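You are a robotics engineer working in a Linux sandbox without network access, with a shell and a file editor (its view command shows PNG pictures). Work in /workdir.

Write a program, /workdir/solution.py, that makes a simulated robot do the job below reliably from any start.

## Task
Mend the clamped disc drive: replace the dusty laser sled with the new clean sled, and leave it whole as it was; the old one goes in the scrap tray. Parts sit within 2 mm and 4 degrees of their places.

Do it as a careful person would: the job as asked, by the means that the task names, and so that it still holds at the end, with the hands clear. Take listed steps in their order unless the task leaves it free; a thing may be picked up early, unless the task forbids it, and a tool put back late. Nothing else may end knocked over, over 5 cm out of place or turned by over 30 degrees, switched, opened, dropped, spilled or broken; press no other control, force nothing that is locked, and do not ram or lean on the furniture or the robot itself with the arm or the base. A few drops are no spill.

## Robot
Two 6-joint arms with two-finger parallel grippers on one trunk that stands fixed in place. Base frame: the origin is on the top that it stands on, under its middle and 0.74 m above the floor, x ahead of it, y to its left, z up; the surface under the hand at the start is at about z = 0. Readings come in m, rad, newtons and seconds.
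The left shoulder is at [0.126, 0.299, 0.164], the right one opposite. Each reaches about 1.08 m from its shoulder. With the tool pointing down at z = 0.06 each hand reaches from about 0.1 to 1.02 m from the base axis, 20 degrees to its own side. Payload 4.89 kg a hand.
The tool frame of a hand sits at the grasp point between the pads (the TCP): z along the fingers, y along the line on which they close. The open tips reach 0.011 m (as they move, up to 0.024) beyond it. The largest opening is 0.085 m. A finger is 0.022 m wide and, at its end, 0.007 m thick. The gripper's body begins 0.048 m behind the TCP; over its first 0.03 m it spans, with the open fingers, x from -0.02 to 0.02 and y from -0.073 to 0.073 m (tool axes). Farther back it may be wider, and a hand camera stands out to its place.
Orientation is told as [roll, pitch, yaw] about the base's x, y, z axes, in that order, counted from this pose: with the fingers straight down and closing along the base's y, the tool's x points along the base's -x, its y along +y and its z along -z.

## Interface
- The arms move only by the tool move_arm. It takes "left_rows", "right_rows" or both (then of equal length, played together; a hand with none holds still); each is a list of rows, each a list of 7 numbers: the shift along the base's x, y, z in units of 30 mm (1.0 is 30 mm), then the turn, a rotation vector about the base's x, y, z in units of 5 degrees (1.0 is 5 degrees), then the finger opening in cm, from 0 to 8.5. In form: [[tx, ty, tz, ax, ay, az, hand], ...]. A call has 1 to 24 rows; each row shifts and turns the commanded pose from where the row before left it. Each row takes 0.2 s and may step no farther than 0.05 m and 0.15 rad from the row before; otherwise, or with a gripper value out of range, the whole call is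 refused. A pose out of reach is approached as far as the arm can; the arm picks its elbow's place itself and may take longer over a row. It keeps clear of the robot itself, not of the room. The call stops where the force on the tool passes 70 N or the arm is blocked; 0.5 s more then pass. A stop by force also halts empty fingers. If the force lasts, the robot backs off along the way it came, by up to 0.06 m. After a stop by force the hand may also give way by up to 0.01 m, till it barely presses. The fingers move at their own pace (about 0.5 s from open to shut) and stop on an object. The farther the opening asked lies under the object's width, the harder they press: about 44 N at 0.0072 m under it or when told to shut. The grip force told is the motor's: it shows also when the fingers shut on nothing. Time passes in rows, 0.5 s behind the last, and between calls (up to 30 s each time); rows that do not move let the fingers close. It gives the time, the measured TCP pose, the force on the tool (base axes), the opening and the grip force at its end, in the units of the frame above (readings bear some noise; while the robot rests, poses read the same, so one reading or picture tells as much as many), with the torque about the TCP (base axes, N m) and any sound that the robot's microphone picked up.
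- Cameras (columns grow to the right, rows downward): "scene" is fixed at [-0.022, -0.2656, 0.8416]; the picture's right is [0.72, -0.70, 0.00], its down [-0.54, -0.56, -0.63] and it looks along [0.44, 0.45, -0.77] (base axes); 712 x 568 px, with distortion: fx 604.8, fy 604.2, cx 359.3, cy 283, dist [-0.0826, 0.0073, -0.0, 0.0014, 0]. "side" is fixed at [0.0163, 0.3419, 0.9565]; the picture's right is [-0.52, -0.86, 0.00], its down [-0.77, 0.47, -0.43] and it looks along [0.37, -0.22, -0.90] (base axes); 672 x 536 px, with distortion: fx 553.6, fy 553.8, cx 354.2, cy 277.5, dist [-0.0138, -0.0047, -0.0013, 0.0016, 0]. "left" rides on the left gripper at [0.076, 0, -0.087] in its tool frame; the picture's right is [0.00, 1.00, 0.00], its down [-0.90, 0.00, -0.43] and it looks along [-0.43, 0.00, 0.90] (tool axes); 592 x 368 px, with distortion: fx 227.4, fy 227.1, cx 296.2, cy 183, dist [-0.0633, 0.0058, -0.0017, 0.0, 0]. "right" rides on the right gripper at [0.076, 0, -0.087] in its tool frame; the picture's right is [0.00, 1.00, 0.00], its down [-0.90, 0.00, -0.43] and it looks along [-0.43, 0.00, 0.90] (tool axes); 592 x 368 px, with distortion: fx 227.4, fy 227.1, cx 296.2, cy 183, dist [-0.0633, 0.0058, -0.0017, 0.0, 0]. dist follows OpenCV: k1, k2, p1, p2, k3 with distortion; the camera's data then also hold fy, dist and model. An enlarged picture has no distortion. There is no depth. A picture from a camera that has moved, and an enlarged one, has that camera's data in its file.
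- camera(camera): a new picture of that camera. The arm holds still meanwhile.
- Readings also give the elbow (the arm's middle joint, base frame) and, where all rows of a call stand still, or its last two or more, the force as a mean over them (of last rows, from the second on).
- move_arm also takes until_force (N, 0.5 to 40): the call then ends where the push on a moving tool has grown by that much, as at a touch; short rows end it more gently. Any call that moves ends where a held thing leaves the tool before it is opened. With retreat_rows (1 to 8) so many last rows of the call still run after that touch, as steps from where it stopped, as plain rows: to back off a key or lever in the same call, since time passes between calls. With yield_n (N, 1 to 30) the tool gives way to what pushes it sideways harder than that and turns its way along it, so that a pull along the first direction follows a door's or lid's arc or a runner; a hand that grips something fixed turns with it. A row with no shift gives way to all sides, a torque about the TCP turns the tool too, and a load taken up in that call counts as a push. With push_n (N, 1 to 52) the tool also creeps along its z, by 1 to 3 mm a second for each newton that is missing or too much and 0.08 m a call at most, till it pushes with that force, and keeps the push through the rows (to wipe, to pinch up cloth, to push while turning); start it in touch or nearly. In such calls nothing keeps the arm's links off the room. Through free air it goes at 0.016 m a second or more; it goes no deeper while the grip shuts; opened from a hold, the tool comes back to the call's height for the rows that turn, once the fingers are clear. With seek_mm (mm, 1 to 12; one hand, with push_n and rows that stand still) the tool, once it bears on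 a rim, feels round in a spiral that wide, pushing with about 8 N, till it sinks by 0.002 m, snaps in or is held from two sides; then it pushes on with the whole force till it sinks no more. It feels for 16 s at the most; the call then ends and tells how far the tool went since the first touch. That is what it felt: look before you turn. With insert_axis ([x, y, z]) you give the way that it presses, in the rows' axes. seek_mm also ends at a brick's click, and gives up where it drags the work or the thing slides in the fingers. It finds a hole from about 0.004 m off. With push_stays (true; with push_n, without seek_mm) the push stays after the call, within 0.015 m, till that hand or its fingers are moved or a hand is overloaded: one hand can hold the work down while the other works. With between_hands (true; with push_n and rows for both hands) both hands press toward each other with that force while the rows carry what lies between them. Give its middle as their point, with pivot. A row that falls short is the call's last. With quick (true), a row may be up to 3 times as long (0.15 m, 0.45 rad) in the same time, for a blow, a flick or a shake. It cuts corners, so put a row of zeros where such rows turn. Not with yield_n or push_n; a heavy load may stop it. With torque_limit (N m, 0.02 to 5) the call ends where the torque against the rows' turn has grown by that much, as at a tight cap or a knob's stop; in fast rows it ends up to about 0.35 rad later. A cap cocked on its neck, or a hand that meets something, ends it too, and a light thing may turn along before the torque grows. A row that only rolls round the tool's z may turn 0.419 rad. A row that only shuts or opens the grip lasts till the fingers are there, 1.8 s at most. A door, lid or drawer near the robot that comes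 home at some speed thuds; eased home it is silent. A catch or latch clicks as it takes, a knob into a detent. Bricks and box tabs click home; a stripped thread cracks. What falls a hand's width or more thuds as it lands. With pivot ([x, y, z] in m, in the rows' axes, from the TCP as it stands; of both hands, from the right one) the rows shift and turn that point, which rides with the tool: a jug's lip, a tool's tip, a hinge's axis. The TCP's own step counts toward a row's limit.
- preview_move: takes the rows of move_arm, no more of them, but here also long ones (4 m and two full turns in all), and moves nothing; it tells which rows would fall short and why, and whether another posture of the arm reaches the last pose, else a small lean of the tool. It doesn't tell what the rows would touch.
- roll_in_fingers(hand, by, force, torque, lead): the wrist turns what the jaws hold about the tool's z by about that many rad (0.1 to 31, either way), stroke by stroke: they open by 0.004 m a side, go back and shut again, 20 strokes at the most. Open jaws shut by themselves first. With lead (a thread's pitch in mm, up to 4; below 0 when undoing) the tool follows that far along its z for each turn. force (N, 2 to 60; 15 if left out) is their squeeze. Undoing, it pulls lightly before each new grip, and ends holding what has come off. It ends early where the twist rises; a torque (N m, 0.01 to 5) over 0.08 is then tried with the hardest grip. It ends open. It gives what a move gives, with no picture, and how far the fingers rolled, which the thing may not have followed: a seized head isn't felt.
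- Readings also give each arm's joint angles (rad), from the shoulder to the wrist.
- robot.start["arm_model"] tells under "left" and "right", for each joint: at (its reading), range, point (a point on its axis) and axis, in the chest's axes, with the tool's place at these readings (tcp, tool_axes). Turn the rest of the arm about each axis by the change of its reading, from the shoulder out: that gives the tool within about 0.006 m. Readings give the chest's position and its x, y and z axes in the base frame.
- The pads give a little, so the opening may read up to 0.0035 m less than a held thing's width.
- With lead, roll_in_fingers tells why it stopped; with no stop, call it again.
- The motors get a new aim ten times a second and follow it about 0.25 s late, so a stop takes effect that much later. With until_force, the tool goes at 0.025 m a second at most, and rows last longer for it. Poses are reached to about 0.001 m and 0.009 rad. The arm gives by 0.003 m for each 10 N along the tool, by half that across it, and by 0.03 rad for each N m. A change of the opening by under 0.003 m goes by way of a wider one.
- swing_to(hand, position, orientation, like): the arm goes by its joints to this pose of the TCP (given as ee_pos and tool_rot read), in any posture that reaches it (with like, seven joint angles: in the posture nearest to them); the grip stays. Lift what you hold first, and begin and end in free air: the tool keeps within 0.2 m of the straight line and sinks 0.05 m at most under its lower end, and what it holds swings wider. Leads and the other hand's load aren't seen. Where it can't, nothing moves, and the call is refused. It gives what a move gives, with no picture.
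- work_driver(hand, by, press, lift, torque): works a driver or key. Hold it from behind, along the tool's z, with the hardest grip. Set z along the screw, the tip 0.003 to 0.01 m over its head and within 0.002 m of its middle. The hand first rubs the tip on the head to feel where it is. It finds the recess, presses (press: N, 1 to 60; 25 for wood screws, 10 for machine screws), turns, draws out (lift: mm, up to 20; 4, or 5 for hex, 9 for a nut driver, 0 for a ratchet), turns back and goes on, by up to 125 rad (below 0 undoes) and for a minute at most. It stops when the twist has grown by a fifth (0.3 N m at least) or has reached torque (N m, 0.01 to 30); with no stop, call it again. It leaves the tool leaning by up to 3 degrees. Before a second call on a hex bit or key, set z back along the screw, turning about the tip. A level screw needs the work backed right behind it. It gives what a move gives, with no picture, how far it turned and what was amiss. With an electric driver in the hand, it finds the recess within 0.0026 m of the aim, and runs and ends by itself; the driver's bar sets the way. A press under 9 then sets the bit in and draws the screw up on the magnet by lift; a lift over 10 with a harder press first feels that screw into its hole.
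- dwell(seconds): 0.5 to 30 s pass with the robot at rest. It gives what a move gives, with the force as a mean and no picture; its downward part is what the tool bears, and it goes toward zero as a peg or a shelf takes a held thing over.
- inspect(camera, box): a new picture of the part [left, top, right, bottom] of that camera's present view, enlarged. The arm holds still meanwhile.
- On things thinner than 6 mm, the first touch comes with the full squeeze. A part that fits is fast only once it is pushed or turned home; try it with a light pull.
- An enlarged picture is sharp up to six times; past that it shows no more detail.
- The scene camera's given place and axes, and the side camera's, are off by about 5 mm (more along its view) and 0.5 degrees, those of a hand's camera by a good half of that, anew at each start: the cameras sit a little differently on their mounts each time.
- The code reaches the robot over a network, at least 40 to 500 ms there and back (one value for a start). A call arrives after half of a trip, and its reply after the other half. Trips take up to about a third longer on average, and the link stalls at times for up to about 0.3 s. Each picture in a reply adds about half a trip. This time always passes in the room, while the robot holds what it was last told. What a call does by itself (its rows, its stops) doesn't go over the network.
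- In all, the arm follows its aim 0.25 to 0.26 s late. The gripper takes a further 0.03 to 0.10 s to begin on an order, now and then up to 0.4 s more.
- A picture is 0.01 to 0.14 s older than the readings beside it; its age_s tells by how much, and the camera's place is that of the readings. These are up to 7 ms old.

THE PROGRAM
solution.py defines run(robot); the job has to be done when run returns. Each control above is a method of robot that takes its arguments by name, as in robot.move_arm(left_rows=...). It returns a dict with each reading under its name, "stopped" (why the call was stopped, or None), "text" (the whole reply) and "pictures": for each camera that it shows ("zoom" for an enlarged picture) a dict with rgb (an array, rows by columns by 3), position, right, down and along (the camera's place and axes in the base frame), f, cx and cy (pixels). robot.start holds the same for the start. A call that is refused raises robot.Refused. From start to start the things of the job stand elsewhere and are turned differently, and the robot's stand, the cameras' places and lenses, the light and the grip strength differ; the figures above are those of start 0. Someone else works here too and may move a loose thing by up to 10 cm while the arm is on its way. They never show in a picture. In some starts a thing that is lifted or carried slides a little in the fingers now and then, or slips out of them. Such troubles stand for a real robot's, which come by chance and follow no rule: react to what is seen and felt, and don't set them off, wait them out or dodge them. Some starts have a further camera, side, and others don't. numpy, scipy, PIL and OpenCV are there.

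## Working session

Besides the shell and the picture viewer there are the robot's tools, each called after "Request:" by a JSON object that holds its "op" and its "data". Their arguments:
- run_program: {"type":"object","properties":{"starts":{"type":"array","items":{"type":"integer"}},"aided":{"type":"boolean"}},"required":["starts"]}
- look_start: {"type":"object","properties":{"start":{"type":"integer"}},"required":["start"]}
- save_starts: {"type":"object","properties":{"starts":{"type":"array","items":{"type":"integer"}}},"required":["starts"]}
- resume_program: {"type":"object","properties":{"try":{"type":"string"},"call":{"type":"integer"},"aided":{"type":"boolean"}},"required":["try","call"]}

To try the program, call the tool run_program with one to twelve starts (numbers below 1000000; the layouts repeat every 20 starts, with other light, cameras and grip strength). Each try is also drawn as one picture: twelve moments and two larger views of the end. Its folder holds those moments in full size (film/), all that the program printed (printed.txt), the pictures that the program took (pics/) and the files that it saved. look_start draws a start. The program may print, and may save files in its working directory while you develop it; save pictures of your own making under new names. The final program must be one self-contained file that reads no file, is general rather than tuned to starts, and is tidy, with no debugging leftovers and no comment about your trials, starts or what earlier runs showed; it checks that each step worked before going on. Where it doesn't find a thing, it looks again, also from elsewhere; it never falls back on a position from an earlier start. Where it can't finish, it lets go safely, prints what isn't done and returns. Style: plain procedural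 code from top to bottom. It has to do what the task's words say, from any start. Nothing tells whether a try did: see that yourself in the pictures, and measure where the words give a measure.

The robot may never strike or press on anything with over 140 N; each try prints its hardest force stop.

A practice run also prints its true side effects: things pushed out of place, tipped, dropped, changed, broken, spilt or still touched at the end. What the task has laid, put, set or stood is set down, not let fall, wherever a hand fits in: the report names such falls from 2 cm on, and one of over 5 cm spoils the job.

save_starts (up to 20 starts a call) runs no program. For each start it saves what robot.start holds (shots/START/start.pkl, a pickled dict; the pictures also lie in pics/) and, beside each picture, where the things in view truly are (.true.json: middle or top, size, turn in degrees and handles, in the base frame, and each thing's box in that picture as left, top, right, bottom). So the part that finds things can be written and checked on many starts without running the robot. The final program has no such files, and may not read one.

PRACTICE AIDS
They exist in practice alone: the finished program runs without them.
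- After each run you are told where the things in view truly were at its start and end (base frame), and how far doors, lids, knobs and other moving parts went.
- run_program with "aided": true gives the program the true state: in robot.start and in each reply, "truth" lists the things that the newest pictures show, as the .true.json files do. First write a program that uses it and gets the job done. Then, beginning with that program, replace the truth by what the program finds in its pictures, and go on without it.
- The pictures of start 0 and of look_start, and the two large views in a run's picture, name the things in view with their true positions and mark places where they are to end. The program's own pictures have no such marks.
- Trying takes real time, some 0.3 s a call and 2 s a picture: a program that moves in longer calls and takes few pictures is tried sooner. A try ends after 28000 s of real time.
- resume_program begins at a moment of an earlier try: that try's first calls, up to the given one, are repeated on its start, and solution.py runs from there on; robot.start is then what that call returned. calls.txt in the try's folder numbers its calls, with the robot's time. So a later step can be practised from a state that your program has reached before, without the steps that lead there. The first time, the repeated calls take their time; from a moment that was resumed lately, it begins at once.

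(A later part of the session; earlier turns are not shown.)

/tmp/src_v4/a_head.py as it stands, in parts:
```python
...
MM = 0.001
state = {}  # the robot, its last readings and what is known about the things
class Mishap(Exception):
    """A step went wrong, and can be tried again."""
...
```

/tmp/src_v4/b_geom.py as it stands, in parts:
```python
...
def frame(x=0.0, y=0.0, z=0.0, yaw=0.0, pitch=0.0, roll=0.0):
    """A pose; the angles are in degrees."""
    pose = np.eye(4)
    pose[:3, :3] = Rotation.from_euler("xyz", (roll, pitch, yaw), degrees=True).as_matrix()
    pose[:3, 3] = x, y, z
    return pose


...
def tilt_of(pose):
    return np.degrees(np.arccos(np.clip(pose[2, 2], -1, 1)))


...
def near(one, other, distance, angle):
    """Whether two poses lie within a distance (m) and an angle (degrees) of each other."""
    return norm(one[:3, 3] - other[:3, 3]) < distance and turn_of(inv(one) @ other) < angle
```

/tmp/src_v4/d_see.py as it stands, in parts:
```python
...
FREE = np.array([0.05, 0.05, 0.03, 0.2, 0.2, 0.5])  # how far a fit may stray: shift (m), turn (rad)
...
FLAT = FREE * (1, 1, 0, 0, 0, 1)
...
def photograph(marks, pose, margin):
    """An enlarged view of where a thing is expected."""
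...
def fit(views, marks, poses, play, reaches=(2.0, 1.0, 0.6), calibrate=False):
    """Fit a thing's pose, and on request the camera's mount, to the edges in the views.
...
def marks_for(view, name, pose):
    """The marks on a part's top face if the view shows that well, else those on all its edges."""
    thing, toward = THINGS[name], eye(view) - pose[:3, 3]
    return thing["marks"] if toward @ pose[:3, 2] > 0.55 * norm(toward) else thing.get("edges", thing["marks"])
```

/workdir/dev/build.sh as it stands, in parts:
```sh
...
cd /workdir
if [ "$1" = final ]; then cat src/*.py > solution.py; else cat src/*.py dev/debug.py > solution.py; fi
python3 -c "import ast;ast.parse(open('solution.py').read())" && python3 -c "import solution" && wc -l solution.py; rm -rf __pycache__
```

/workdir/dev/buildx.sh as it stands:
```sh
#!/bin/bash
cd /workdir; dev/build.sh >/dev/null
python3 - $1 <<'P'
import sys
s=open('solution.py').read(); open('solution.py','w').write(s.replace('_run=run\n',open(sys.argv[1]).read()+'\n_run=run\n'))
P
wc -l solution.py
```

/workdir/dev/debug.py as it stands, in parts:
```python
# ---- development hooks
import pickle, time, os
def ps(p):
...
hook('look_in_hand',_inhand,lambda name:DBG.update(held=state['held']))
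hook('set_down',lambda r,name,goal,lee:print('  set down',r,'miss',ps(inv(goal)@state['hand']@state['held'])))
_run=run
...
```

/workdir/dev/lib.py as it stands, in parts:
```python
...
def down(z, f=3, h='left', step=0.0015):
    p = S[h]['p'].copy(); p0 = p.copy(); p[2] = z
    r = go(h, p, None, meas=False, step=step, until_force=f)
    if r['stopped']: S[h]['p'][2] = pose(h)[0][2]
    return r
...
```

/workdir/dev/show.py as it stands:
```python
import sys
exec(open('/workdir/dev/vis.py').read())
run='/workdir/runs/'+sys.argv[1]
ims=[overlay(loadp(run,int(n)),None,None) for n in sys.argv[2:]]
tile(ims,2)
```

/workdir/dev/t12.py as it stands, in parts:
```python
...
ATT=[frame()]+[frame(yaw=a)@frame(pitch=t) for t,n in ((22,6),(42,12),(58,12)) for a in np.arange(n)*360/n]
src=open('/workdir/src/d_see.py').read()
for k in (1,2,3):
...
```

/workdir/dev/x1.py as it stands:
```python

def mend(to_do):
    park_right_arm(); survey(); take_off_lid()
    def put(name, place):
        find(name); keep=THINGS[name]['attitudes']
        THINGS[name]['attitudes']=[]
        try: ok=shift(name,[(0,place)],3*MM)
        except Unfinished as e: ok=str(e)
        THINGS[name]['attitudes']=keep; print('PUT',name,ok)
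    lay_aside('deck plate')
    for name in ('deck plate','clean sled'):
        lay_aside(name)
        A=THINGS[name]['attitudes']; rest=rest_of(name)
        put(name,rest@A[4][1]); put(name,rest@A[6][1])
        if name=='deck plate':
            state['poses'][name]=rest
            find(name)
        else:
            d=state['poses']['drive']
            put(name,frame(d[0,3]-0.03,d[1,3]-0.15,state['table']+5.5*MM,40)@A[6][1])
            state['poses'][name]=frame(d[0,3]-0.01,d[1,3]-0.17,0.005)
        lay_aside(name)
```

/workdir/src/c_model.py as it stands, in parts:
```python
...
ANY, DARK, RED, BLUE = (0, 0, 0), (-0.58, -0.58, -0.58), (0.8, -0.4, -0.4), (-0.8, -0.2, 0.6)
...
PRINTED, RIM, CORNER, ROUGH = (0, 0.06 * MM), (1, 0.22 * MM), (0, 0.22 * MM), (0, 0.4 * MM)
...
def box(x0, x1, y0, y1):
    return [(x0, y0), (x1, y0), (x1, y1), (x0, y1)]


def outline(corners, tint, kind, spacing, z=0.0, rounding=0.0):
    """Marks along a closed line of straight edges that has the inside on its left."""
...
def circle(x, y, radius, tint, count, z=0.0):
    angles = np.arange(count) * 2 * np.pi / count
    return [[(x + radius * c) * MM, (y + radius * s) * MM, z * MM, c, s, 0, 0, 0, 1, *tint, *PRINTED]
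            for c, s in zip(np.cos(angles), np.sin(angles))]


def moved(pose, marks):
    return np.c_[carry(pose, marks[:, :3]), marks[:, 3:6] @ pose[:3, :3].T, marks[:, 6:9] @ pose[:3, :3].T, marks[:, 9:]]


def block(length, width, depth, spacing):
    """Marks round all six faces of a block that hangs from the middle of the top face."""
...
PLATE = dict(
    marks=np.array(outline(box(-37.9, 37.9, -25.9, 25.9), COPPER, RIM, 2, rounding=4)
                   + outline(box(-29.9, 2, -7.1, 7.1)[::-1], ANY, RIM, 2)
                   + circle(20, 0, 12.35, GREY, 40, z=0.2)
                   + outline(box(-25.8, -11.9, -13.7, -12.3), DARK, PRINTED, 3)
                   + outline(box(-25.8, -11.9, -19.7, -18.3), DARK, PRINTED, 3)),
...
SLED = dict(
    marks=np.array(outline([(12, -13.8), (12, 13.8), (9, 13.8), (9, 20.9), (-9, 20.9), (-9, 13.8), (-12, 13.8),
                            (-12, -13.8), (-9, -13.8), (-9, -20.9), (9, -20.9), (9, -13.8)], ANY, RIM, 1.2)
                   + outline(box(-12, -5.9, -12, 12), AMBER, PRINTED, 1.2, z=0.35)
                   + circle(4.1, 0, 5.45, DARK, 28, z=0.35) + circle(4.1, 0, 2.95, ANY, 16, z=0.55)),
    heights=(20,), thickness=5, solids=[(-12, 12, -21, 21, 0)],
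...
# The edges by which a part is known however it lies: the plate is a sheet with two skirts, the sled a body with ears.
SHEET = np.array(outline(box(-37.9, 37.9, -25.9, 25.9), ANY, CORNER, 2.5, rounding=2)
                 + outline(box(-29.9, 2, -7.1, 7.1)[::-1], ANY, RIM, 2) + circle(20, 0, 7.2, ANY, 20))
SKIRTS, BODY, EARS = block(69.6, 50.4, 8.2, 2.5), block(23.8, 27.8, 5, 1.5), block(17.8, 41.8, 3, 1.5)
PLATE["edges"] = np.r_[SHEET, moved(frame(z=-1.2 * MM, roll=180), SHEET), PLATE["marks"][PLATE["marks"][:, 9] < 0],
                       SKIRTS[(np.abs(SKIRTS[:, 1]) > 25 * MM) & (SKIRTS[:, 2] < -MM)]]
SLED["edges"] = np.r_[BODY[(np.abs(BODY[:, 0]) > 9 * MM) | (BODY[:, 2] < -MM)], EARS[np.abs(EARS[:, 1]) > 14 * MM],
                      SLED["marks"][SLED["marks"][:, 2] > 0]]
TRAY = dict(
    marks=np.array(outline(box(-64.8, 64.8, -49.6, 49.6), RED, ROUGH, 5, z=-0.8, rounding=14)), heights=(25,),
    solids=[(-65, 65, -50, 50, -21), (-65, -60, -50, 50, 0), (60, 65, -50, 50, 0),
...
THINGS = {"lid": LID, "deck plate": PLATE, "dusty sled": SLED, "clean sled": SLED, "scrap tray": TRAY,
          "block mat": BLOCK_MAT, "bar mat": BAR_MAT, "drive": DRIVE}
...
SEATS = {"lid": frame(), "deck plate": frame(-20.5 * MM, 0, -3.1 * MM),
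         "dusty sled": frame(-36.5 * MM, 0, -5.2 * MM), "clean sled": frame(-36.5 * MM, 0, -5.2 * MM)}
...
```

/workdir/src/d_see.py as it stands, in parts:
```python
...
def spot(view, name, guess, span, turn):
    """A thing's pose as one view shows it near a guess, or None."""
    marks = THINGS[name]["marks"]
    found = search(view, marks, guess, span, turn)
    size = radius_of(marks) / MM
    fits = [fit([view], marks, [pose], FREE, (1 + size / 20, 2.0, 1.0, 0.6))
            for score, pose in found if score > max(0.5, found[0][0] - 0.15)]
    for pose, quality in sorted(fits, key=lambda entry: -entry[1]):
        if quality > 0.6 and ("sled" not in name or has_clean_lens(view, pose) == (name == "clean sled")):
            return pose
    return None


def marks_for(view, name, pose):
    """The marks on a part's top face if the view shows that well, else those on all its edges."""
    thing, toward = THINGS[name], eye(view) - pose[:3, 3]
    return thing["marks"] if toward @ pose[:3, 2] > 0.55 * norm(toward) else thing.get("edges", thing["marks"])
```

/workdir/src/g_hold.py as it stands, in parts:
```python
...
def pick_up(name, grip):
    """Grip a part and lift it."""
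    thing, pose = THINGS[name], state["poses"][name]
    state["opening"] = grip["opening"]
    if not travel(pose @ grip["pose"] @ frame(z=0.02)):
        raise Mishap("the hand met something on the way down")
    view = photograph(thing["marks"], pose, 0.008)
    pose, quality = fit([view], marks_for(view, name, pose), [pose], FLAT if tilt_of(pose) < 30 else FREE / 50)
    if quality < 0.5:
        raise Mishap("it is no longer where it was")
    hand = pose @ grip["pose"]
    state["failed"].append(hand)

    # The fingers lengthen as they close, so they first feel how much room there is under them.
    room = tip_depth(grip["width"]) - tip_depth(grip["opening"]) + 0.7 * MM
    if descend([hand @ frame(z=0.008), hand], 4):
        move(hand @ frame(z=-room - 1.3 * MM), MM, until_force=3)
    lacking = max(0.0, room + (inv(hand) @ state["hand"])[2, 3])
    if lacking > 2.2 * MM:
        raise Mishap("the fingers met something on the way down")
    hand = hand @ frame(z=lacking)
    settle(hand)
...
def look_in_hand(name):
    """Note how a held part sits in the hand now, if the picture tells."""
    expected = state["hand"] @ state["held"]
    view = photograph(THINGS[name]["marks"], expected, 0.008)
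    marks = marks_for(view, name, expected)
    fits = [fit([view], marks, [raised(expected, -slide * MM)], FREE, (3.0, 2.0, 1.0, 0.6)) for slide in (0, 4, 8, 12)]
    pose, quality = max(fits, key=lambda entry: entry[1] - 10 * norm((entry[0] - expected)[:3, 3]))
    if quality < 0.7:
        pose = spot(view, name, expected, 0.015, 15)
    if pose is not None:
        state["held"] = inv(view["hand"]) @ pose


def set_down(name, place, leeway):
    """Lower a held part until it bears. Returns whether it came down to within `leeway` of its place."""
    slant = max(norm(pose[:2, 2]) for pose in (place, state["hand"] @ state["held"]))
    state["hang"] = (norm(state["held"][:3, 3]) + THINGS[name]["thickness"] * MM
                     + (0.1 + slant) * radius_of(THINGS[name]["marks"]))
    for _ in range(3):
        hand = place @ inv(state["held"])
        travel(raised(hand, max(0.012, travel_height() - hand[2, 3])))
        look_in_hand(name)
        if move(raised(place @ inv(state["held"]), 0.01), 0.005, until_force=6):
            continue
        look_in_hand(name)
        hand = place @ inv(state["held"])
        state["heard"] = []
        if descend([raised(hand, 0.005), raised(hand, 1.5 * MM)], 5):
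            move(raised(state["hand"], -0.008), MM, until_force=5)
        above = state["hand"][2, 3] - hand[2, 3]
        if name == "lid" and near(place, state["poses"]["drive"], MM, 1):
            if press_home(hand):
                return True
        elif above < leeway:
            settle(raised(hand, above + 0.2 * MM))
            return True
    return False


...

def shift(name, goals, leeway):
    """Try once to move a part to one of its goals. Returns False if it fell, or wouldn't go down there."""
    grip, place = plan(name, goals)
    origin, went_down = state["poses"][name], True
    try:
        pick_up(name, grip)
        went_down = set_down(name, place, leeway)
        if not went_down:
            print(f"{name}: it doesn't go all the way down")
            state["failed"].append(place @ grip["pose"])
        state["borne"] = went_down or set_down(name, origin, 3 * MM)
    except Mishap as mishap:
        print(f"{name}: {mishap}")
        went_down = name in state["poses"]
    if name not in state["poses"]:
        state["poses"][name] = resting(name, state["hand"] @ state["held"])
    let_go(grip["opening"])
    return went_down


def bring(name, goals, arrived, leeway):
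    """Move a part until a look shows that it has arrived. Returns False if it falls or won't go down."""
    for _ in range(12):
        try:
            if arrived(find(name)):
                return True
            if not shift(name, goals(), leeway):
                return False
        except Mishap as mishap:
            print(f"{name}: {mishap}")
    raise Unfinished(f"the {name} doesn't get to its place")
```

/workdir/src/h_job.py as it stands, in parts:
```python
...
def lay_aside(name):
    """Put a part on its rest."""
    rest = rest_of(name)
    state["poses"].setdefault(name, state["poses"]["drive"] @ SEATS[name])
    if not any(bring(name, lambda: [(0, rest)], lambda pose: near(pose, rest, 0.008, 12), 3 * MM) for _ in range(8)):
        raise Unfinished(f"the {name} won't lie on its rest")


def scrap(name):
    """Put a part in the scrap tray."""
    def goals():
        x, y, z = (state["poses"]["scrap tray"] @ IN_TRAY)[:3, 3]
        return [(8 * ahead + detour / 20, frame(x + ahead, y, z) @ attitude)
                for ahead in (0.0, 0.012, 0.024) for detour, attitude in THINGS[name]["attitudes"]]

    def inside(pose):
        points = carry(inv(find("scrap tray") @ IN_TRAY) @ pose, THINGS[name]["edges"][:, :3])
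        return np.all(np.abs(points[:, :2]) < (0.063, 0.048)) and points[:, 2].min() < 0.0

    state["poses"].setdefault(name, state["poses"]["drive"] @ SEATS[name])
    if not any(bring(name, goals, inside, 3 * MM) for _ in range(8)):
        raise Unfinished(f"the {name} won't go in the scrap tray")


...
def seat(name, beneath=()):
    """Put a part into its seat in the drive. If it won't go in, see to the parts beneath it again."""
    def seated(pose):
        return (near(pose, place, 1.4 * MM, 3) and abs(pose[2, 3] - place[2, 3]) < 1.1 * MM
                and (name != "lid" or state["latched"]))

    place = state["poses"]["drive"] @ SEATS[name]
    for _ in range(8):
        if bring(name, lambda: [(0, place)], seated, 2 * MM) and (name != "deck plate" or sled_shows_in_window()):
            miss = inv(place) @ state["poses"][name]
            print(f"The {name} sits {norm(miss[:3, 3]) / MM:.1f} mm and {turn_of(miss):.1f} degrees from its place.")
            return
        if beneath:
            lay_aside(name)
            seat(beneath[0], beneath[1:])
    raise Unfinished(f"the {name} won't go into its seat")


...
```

```bash
cd /workdir; python3 - <<'E'
def sub(f,a,b):
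    s=open(f).read(); assert s.count(a)==1,(f,a,s.count(a)); open(f,'w').write(s.replace(a,b))
f='src/c_model.py'
s=open(f).read(); i=s.index('SHEET = '); j=s.index('TRAY = dict')
s=s[:i]+'''SHEET = np.array(outline(box(-37.9, 37.9, -25.9, 25.9), ANY, CORNER, 2.5, rounding=2)
                 + outline(box(-29.9, 2, -7.1, 7.1)[::-1], ANY, RIM, 2) + circle(20, 0, 8, ANY, 20))
SKIRT, BODY, EARS = moved(frame(y=25 * MM), block(70, 2, 8.2, 2.5)), block(24, 28, 5.4, 1.5), block(18, 42, 2.2, 1.5)
SKIRT = SKIRT[(SKIRT[:, 2] < -MM) & (SKIRT[:, 7] - SKIRT[:, 8] > 0.5)]
PLATE["edges"] = np.r_[SHEET, moved(frame(z=-1.2 * MM, roll=180), SHEET[np.abs(SHEET[:, 1]) < 25 * MM]),
                       SKIRT, moved(frame(yaw=180), SKIRT), PLATE["marks"][PLATE["marks"][:, 9] < 0]]
SLED["edges"] = np.r_[BODY[(np.abs(BODY[:, 0]) > 9 * MM) | (BODY[:, 2] < -MM)], EARS[np.abs(EARS[:, 1]) > 14 * MM],
                      SLED["marks"][SLED["marks"][:, 2] > 0]]
'''+s[j:]
open(f,'w').write(s)
E
python3 - <<'E'
import re,glob,collections
D=collections.defaultdict(list)
for f in glob.glob('/workdir/runs/0[12]*/log.txt'):
    if int(f.split('/')[-2][:3])<15: continue
    for l in open(f):
        m=re.match(r'\s+measure ([a-z ]+) p(\d+) (.*) q ([J\d. ]+)',l)
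        if m and 'FAILED' not in l:
            qs=m.group(4).split(); s=[float(q) for q in qs if q[0]!='J']; j=[float(q[1:]) for q in qs if q[0]=='J']
            s=sorted(s)[-2:]
            D[m.group(1)].append((min(s),j[-1],f.split('/')[-2],m.group(2)))
for k,v in D.items():
    print(k,len(v)); print('  single',sorted(v)[:7]); print('  joint',sorted(v,key=lambda e:e[1])[:7])
E
python3 dev/show.py 021_start6 201 205 214 221 223 227
```

```text
lid 175
  single [(0.69, 0.87, '018_start5', '98'), (0.95, 0.78, '018_start5', '69'), (0.95, 0.92, '018_start5', '126'), (0.95, 0.95, '015_start7', '69'), (0.95, 0.96, '018_start2', '48'), (0.95, 0.97, '016_start28', '76'), (0.95, 0.97, '018_start2', '38')]
  joint [(0.96, 0.69, '015_start8', '4'), (0.99, 0.71, '016_start28', '30'), (0.97, 0.71, '018_start8', '4'), (0.98, 0.74, '016_start26', '4'), (0.98, 0.76, '017_start15', '79'), (0.99, 0.76, '020_start1', '4'), (0.98, 0.78, '016_start15', '87')]
scrap tray 112
  single [(0.94, 0.97, '018_start1', '72'), (1.0, 0.93, '015_start8', '15'), (1.0, 0.99, '016_start48', '15'), (1.0, 1.0, '015_start10', '15'), (1.0, 1.0, '015_start10', '56'), (1.0, 1.0, '015_start10', '62'), (1.0, 1.0, '015_start10', '84')]
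  joint [(1.0, 0.93, '015_start8', '15'), (0.94, 0.97, '018_start1', '72'), (1.0, 0.99, '016_start48', '15'), (1.0, 1.0, '015_start12', '15'), (1.0, 1.0, '015_start12', '66'), (1.0, 1.0, '015_start12', '72'), (1.0, 1.0, '015_start12', '97')]
bar mat 31
  single [(1.0, 1.0, '015_start10', '19'), (1.0, 1.0, '015_start12', '19'), (1.0, 1.0, '015_start14', '19'), (1.0, 1.0, '015_start7', '19'), (1.0, 1.0, '015_start8', '20'), (1.0, 1.0, '015_start9', '19'), (1.0, 1.0, '016_start11', '19')]
  joint [(1.0, 1.0, '015_start12', '19'), (1.0, 1.0, '016_start28', '19'), (1.0, 1.0, '018_start2', '19'), (1.0, 1.0, '015_start8', '20'), (1.0, 1.0, '016_start18', '19'), (1.0, 1.0, '016_start26', '19'), (1.0, 1.0, '016_start13', '19')]
block mat 31
  single [(0.87, 0.9, '016_start18', '24'), (0.88, 0.89, '016_start48', '25'), (0.88, 0.9, '016_start28', '24'), (0.88, 0.9, '018_start8', '28'), (0.88, 0.9, '021_start6', '26'), (0.89, 0.9, '016_start26', '24'), (0.9, 0.89, '015_start8', '25')]
  joint [(1.0, 0.79, '017_start15', '26'), (0.9, 0.89, '015_start8', '25'), (0.88, 0.89, '016_start48', '25'), (0.88, 0.9, '016_start28', '24'), (0.87, 0.9, '016_start18', '24'), (0.89, 0.9, '016_start26', '24'), (0.88, 0.9, '021_start6', '26')]
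clean sled 139
  single [(0.6, 0.6, '021_start1', '90'), (0.94, 1.0, '016_start16', '60'), (0.95, 1.0, '016_start15', '75'), (1.0, 0.68, '016_start13', '66'), (1.0, 0.75, '016_start41', '67'), (1.0, 0.76, '016_start28', '55'), (1.0, 0.76, '017_start15', '37')]
  joint [(0.6, 0.6, '021_start1', '90'), (1.0, 0.68, '016_start13', '66'), (1.0, 0.75, '016_start41', '67'), (1.0, 0.76, '016_start28', '55'), (1.0, 0.76, '017_start15', '37'), (1.0, 0.76, '021_start1', '73'), (1.0, 0.76, '018_start5', '88')]
deck plate 136
  single [(0.82, 0.88, '018_start2', '104'), (0.86, 0.91, '018_start2', '107'), (0.91, 0.93, '018_start2', '119'), (0.93, 0.97, '017_start13', '64'), (0.94, 0.96, '017_start13', '39'), (0.94, 0.97, '016_start13', '37'), (0.95, 0.87, '016_start13', '78')]
  joint [(1.0, 0.79, '017_start15', '46'), (0.97, 0.86, '016_start13', '73'), (0.95, 0.87, '016_start13', '78'), (1.0, 0.87, '018_start5', '37'), (0.82, 0.88, '018_start2', '104'), (1.0, 0.9, '016_start26', '42'), (1.0, 0.9, '016_start48', '38')]
dusty sled 81
  single [(0.97, 0.97, '018_start1', '58'), (0.99, 0.78, '018_start2', '77'), (0.99, 0.93, '018_start5', '44'), (0.99, 1.0, '015_start10', '54'), (0.99, 1.0, '017_start17', '58'), (0.99, 1.0, '018_start1', '70'), (0.99, 1.0, '018_start8', '79')]
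  joint [(1.0, 0.7, '016_start13', '51'), (1.0, 0.76, '016_start28', '44'), (1.0, 0.76, '016_start11', '60'), (1.0, 0.77, '016_start28', '51'), (1.0, 0.77, '016_start26', '44'), (1.0, 0.77, '017_start15', '60'), (1.0, 0.77, '016_start15', '59')]
```

View /tmp/m.png

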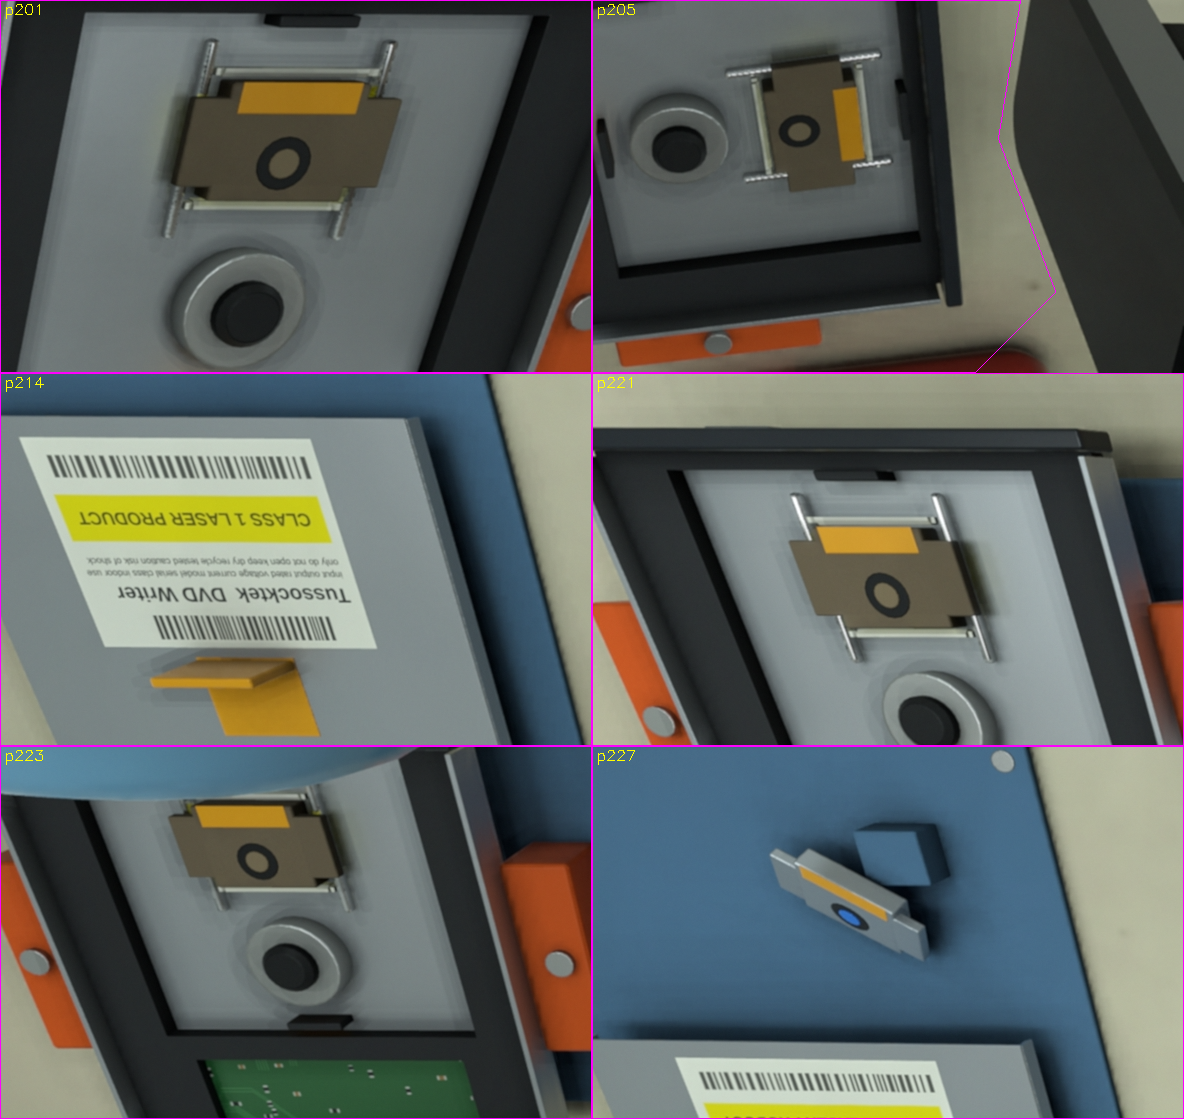

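```bash
cd /workdir; cat > /tmp/ed.py <<'E'
def sub(f,a,b,n=1):
    f='/workdir/'+f
    s=open(f).read(); assert s.count(a)==n,(f,a,s.count(a)); open(f,'w').write(s.replace(a,b))
E
python3 - <<'E'
exec(open('/tmp/ed.py').read())
f='src/d_see.py'
s=open(f).read(); i=s.index('def marks_for')
open(f,'w').write(s[:i]+'''def top_shows(pose):
    """Whether the hand's camera, where it is now, has a good view of a thing's top face."""
    toward = (state["hand"] @ state["bracket"] - pose)[:3, 3]
    return toward @ pose[:3, 2] > 0.55 * norm(toward)
''')
sub(f,'quality > 0.6 and ("sled"','quality > 0.66 and ("sled"')
f='src/g_hold.py'
sub(f,'''    view = photograph(thing["marks"], pose, 0.008)
    pose, quality = fit([view], marks_for(view, name, pose), [pose], FLAT if tilt_of(pose) < 30 else FREE / 50)
    if quality < 0.5:
        raise Mishap("it is no longer where it was")
''','''    view = photograph(thing["marks"], pose, 0.008)
    if top_shows(pose) and tilt_of(pose) < 30:
        pose, quality = fit([view], thing["marks"], [pose], FLAT)
    else:
        quality = fit([view], thing.get("edges", thing["marks"]), [pose], FREE / 50)[1]
    if quality < 0.5:
        raise Mishap("it is no longer where it was")
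''')
sub(f,'''    expected = state["hand"] @ state["held"]
    view = photograph(THINGS[name]["marks"], expected, 0.008)
    marks = marks_for(view, name, expected)
''','''    marks, expected = THINGS[name]["marks"], state["hand"] @ state["held"]
    if not top_shows(expected):
        return
    view = photograph(marks, expected, 0.008)
''')
sub(f,'''def set_down(name, place, leeway):
    """Lower a held part until it bears. Returns whether it came down to within `leeway` of its place."""
''','''def set_down(name, place):
    """Lower a held part until it bears. Returns whether it came all the way down."""
    in_drive = near(place, state["poses"]["drive"] @ SEATS[name], MM, 1)
''')
sub(f,'''        if name == "lid" and near(place, state["poses"]["drive"], MM, 1):''','''        if name == "lid" and in_drive:''')
sub(f,'''        elif above < leeway:''','''        elif above < (2 if in_drive else 6) * MM:''')
sub(f,'def shift(name, goals, leeway):','def shift(name, goals):')
sub(f,'set_down(name, place, leeway)','set_down(name, place)')
sub(f,'set_down(name, origin, 3 * MM)','set_down(name, origin)')
sub(f,'def bring(name, goals, arrived, leeway):','def bring(name, goals, arrived):')
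sub(f,'shift(name, goals(), leeway)','shift(name, goals())')
f='src/h_job.py'
sub(f,'near(pose, rest, 0.008, 12), 3 * MM)','near(pose, rest, 0.008, 12))')
sub(f,'inside, 3 * MM)','inside)')
sub(f,'seated, 2 * MM)','seated)')
sub('dev/debug.py','lambda r,name,goal,lee:','lambda r,name,goal:')
sub('dev/debug.py','import pickle, time, os','import pickle, time, os, warnings\nwarnings.simplefilter("ignore")')
sub('dev/x1.py',',3*MM)',')')
sub('dev/x1.py',"('deck plate','clean sled')","('clean sled','deck plate')")
E
dev/buildx.sh dev/x1.py; rm -f runs/01[2-7]_*/p*.pkl.bak; du -sh runs
```

```text
1159 solution.py
2.2G	runs
```

Request:
{"op": "run_program", "data": {"starts": [1,6,8], "aided": true}}

```text
start 1: the program ran to its end; ended at 1538 s after 859 calls; force stops 0; side effects: none; picture: runs/022_start1/film.png
truly, at the start (base frame, m): clean sled middle [0.301, -0.122, 0.006], turned -91.0 degrees; taped drive lid middle [0.356, 0.222, 0.043], turned -90.0 degrees; drv scrap top [0.32, 0.395, 0.004], turned -90.0 degrees; leaflet middle [0.616, 0.116, 0.133], turned -87.0 degrees; scrap tray middle [0.32, 0.395, 0.013], turned -90.0 degrees
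truly, at the end (base frame, m): clean sled middle [0.299, -0.09, 0.016], turned -89.0 degrees; deck plate middle [0.6, 0.339, 0.006], turned -126.0 degrees; taped drive lid middle [0.42, -0.131, 0.025], turned -90.0 degrees; dusty laser sled middle [0.319, 0.222, 0.028], turned -90.0 degrees; drv scrap top [0.32, 0.395, 0.004], turned -90.0 degrees; scrap tray middle [0.32, 0.395, 0.013], turned -90.0 degrees; fan motor middle [0.44, -0.494, 0.041], turned -90.0 degrees; heater coil middle [0.43, -0.595, 0.031], turned -90.0 degrees; lint filter middle [0.325, -0.56, 0.041], turned -90.0 degrees; intake grille middle [0.325, -0.51, 0.041], turned -90.0 degrees; nozzle grille middle [0.315, -0.61, 0.03], turned -90.0 degrees; leaflet middle [0.623, -0.83, 0.133], turned -90.0 degrees; leaflet middle [0.616, 0.116, 0.133], turned -87.0 degrees
deck plate: it slipped out of the fingers
clean sled: it slipped out of the fingers
PUT clean sled True
PUT clean sled True
PUT clean sled True
PUT deck plate True
PUT deck plate True
deck plate: it slipped out of the fingers
Stopped: the deck plate is nowhere to be seen. Not done: take off the lid; take out the deck plate; scrap the dusty sled; fit the clean sled; put back the deck plate; shut the lid.
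 FAILED
END t 1537.7 calls 859 pics 196 cpu 441

start 6: the program ran to its end; ended at 2054 s after 1062 calls; force stops 0; side effects: none; picture: runs/022_start6/film.png
truly, at the start (base frame, m): clean sled middle [0.3, -0.09, 0.016], turned -90.0 degrees; taped drive lid middle [0.356, 0.222, 0.043], turned -90.0 degrees; drv scrap top [0.32, 0.395, 0.004], turned -90.0 degrees; leaflet middle [0.61, 0.103, 0.133], turned -88.0 degrees; scrap tray middle [0.32, 0.395, 0.013], turned -90.0 degrees
truly, at the end (base frame, m): clean sled middle [0.301, -0.09, 0.016], turned -90.0 degrees; deck plate middle [0.465, 0.385, 0.015], turned -90.0 degrees; taped drive lid middle [0.42, -0.132, 0.025], turned -90.0 degrees; dusty laser sled middle [0.319, 0.222, 0.028], turned -90.0 degrees; drv scrap top [0.32, 0.395, 0.004], turned -90.0 degrees; scrap tray middle [0.32, 0.395, 0.013], turned -90.0 degrees; fan motor middle [0.44, -0.494, 0.041], turned -90.0 degrees; heater coil middle [0.43, -0.595, 0.031], turned -90.0 degrees; lint filter middle [0.325, -0.56, 0.041], turned -90.0 degrees; intake grille middle [0.325, -0.51, 0.041], turned -90.0 degrees; nozzle grille middle [0.315, -0.61, 0.03], turned -90.0 degrees; leaflet middle [0.61, 0.103, 0.133], turned -88.0 degrees; leaflet middle [0.624, -0.83, 0.133], turned -90.0 degrees
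deck plate: it slipped out of the fingers
PUT clean sled True
PUT clean sled True
PUT clean sled True
clean sled: it is no longer where it was
clean sled: it slipped out of the fingers
clean sled: it slipped out of the fingers
PUT deck plate True
PUT deck plate True
deck plate: it slipped out of the fingers
deck plate: it slipped out of the fingers
 MENDED
END t 2054.2 calls 1062 pics 226 cpu 500

start 8: the program ran to its end; ended at 1197 s after 767 calls; force stops 0; side effects: none; picture: runs/022_start8/film.png
truly, at the start (base frame, m): clean sled middle [0.25, 0.06, 0.016], turned -90.0 degrees; taped drive lid middle [0.306, 0.372, 0.043], turned -90.0 degrees; drv scrap top [0.303, 0.198, 0.004], turned 67.0 degrees; leaflet middle [0.558, 0.246, 0.133], turned -84.0 degrees; scrap tray middle [0.303, 0.198, 0.013], turned 67.0 degrees
truly, at the end (base frame, m): clean sled middle [0.25, 0.059, 0.016], turned -90.0 degrees; deck plate middle [0.416, 0.534, 0.015], turned -90.0 degrees; taped drive lid middle [0.37, 0.021, 0.025], turned -90.0 degrees; dusty laser sled middle [0.269, 0.372, 0.028], turned -90.0 degrees; drv scrap top [0.303, 0.198, 0.004], turned 67.0 degrees; leaflet middle [0.573, -0.68, 0.133], turned -90.0 degrees; heater coil middle [0.38, -0.445, 0.031], turned -90.0 degrees; fan motor middle [0.39, -0.344, 0.041], turned -90.0 degrees; nozzle grille middle [0.265, -0.46, 0.03], turned -90.0 degrees; lint filter middle [0.275, -0.41, 0.041], turned -90.0 degrees; leaflet middle [0.559, 0.245, 0.133], turned -85.0 degrees; intake grille middle [0.275, -0.36, 0.041], turned -90.0 degrees
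PUT clean sled True
PUT clean sled True
PUT clean sled True
clean sled: the hand can't get there
PUT deck plate True
deck plate: the hand met something on the way down
PUT deck plate True
 MENDED
END t 1196.5 calls 767 pics 135 cpu 310
```

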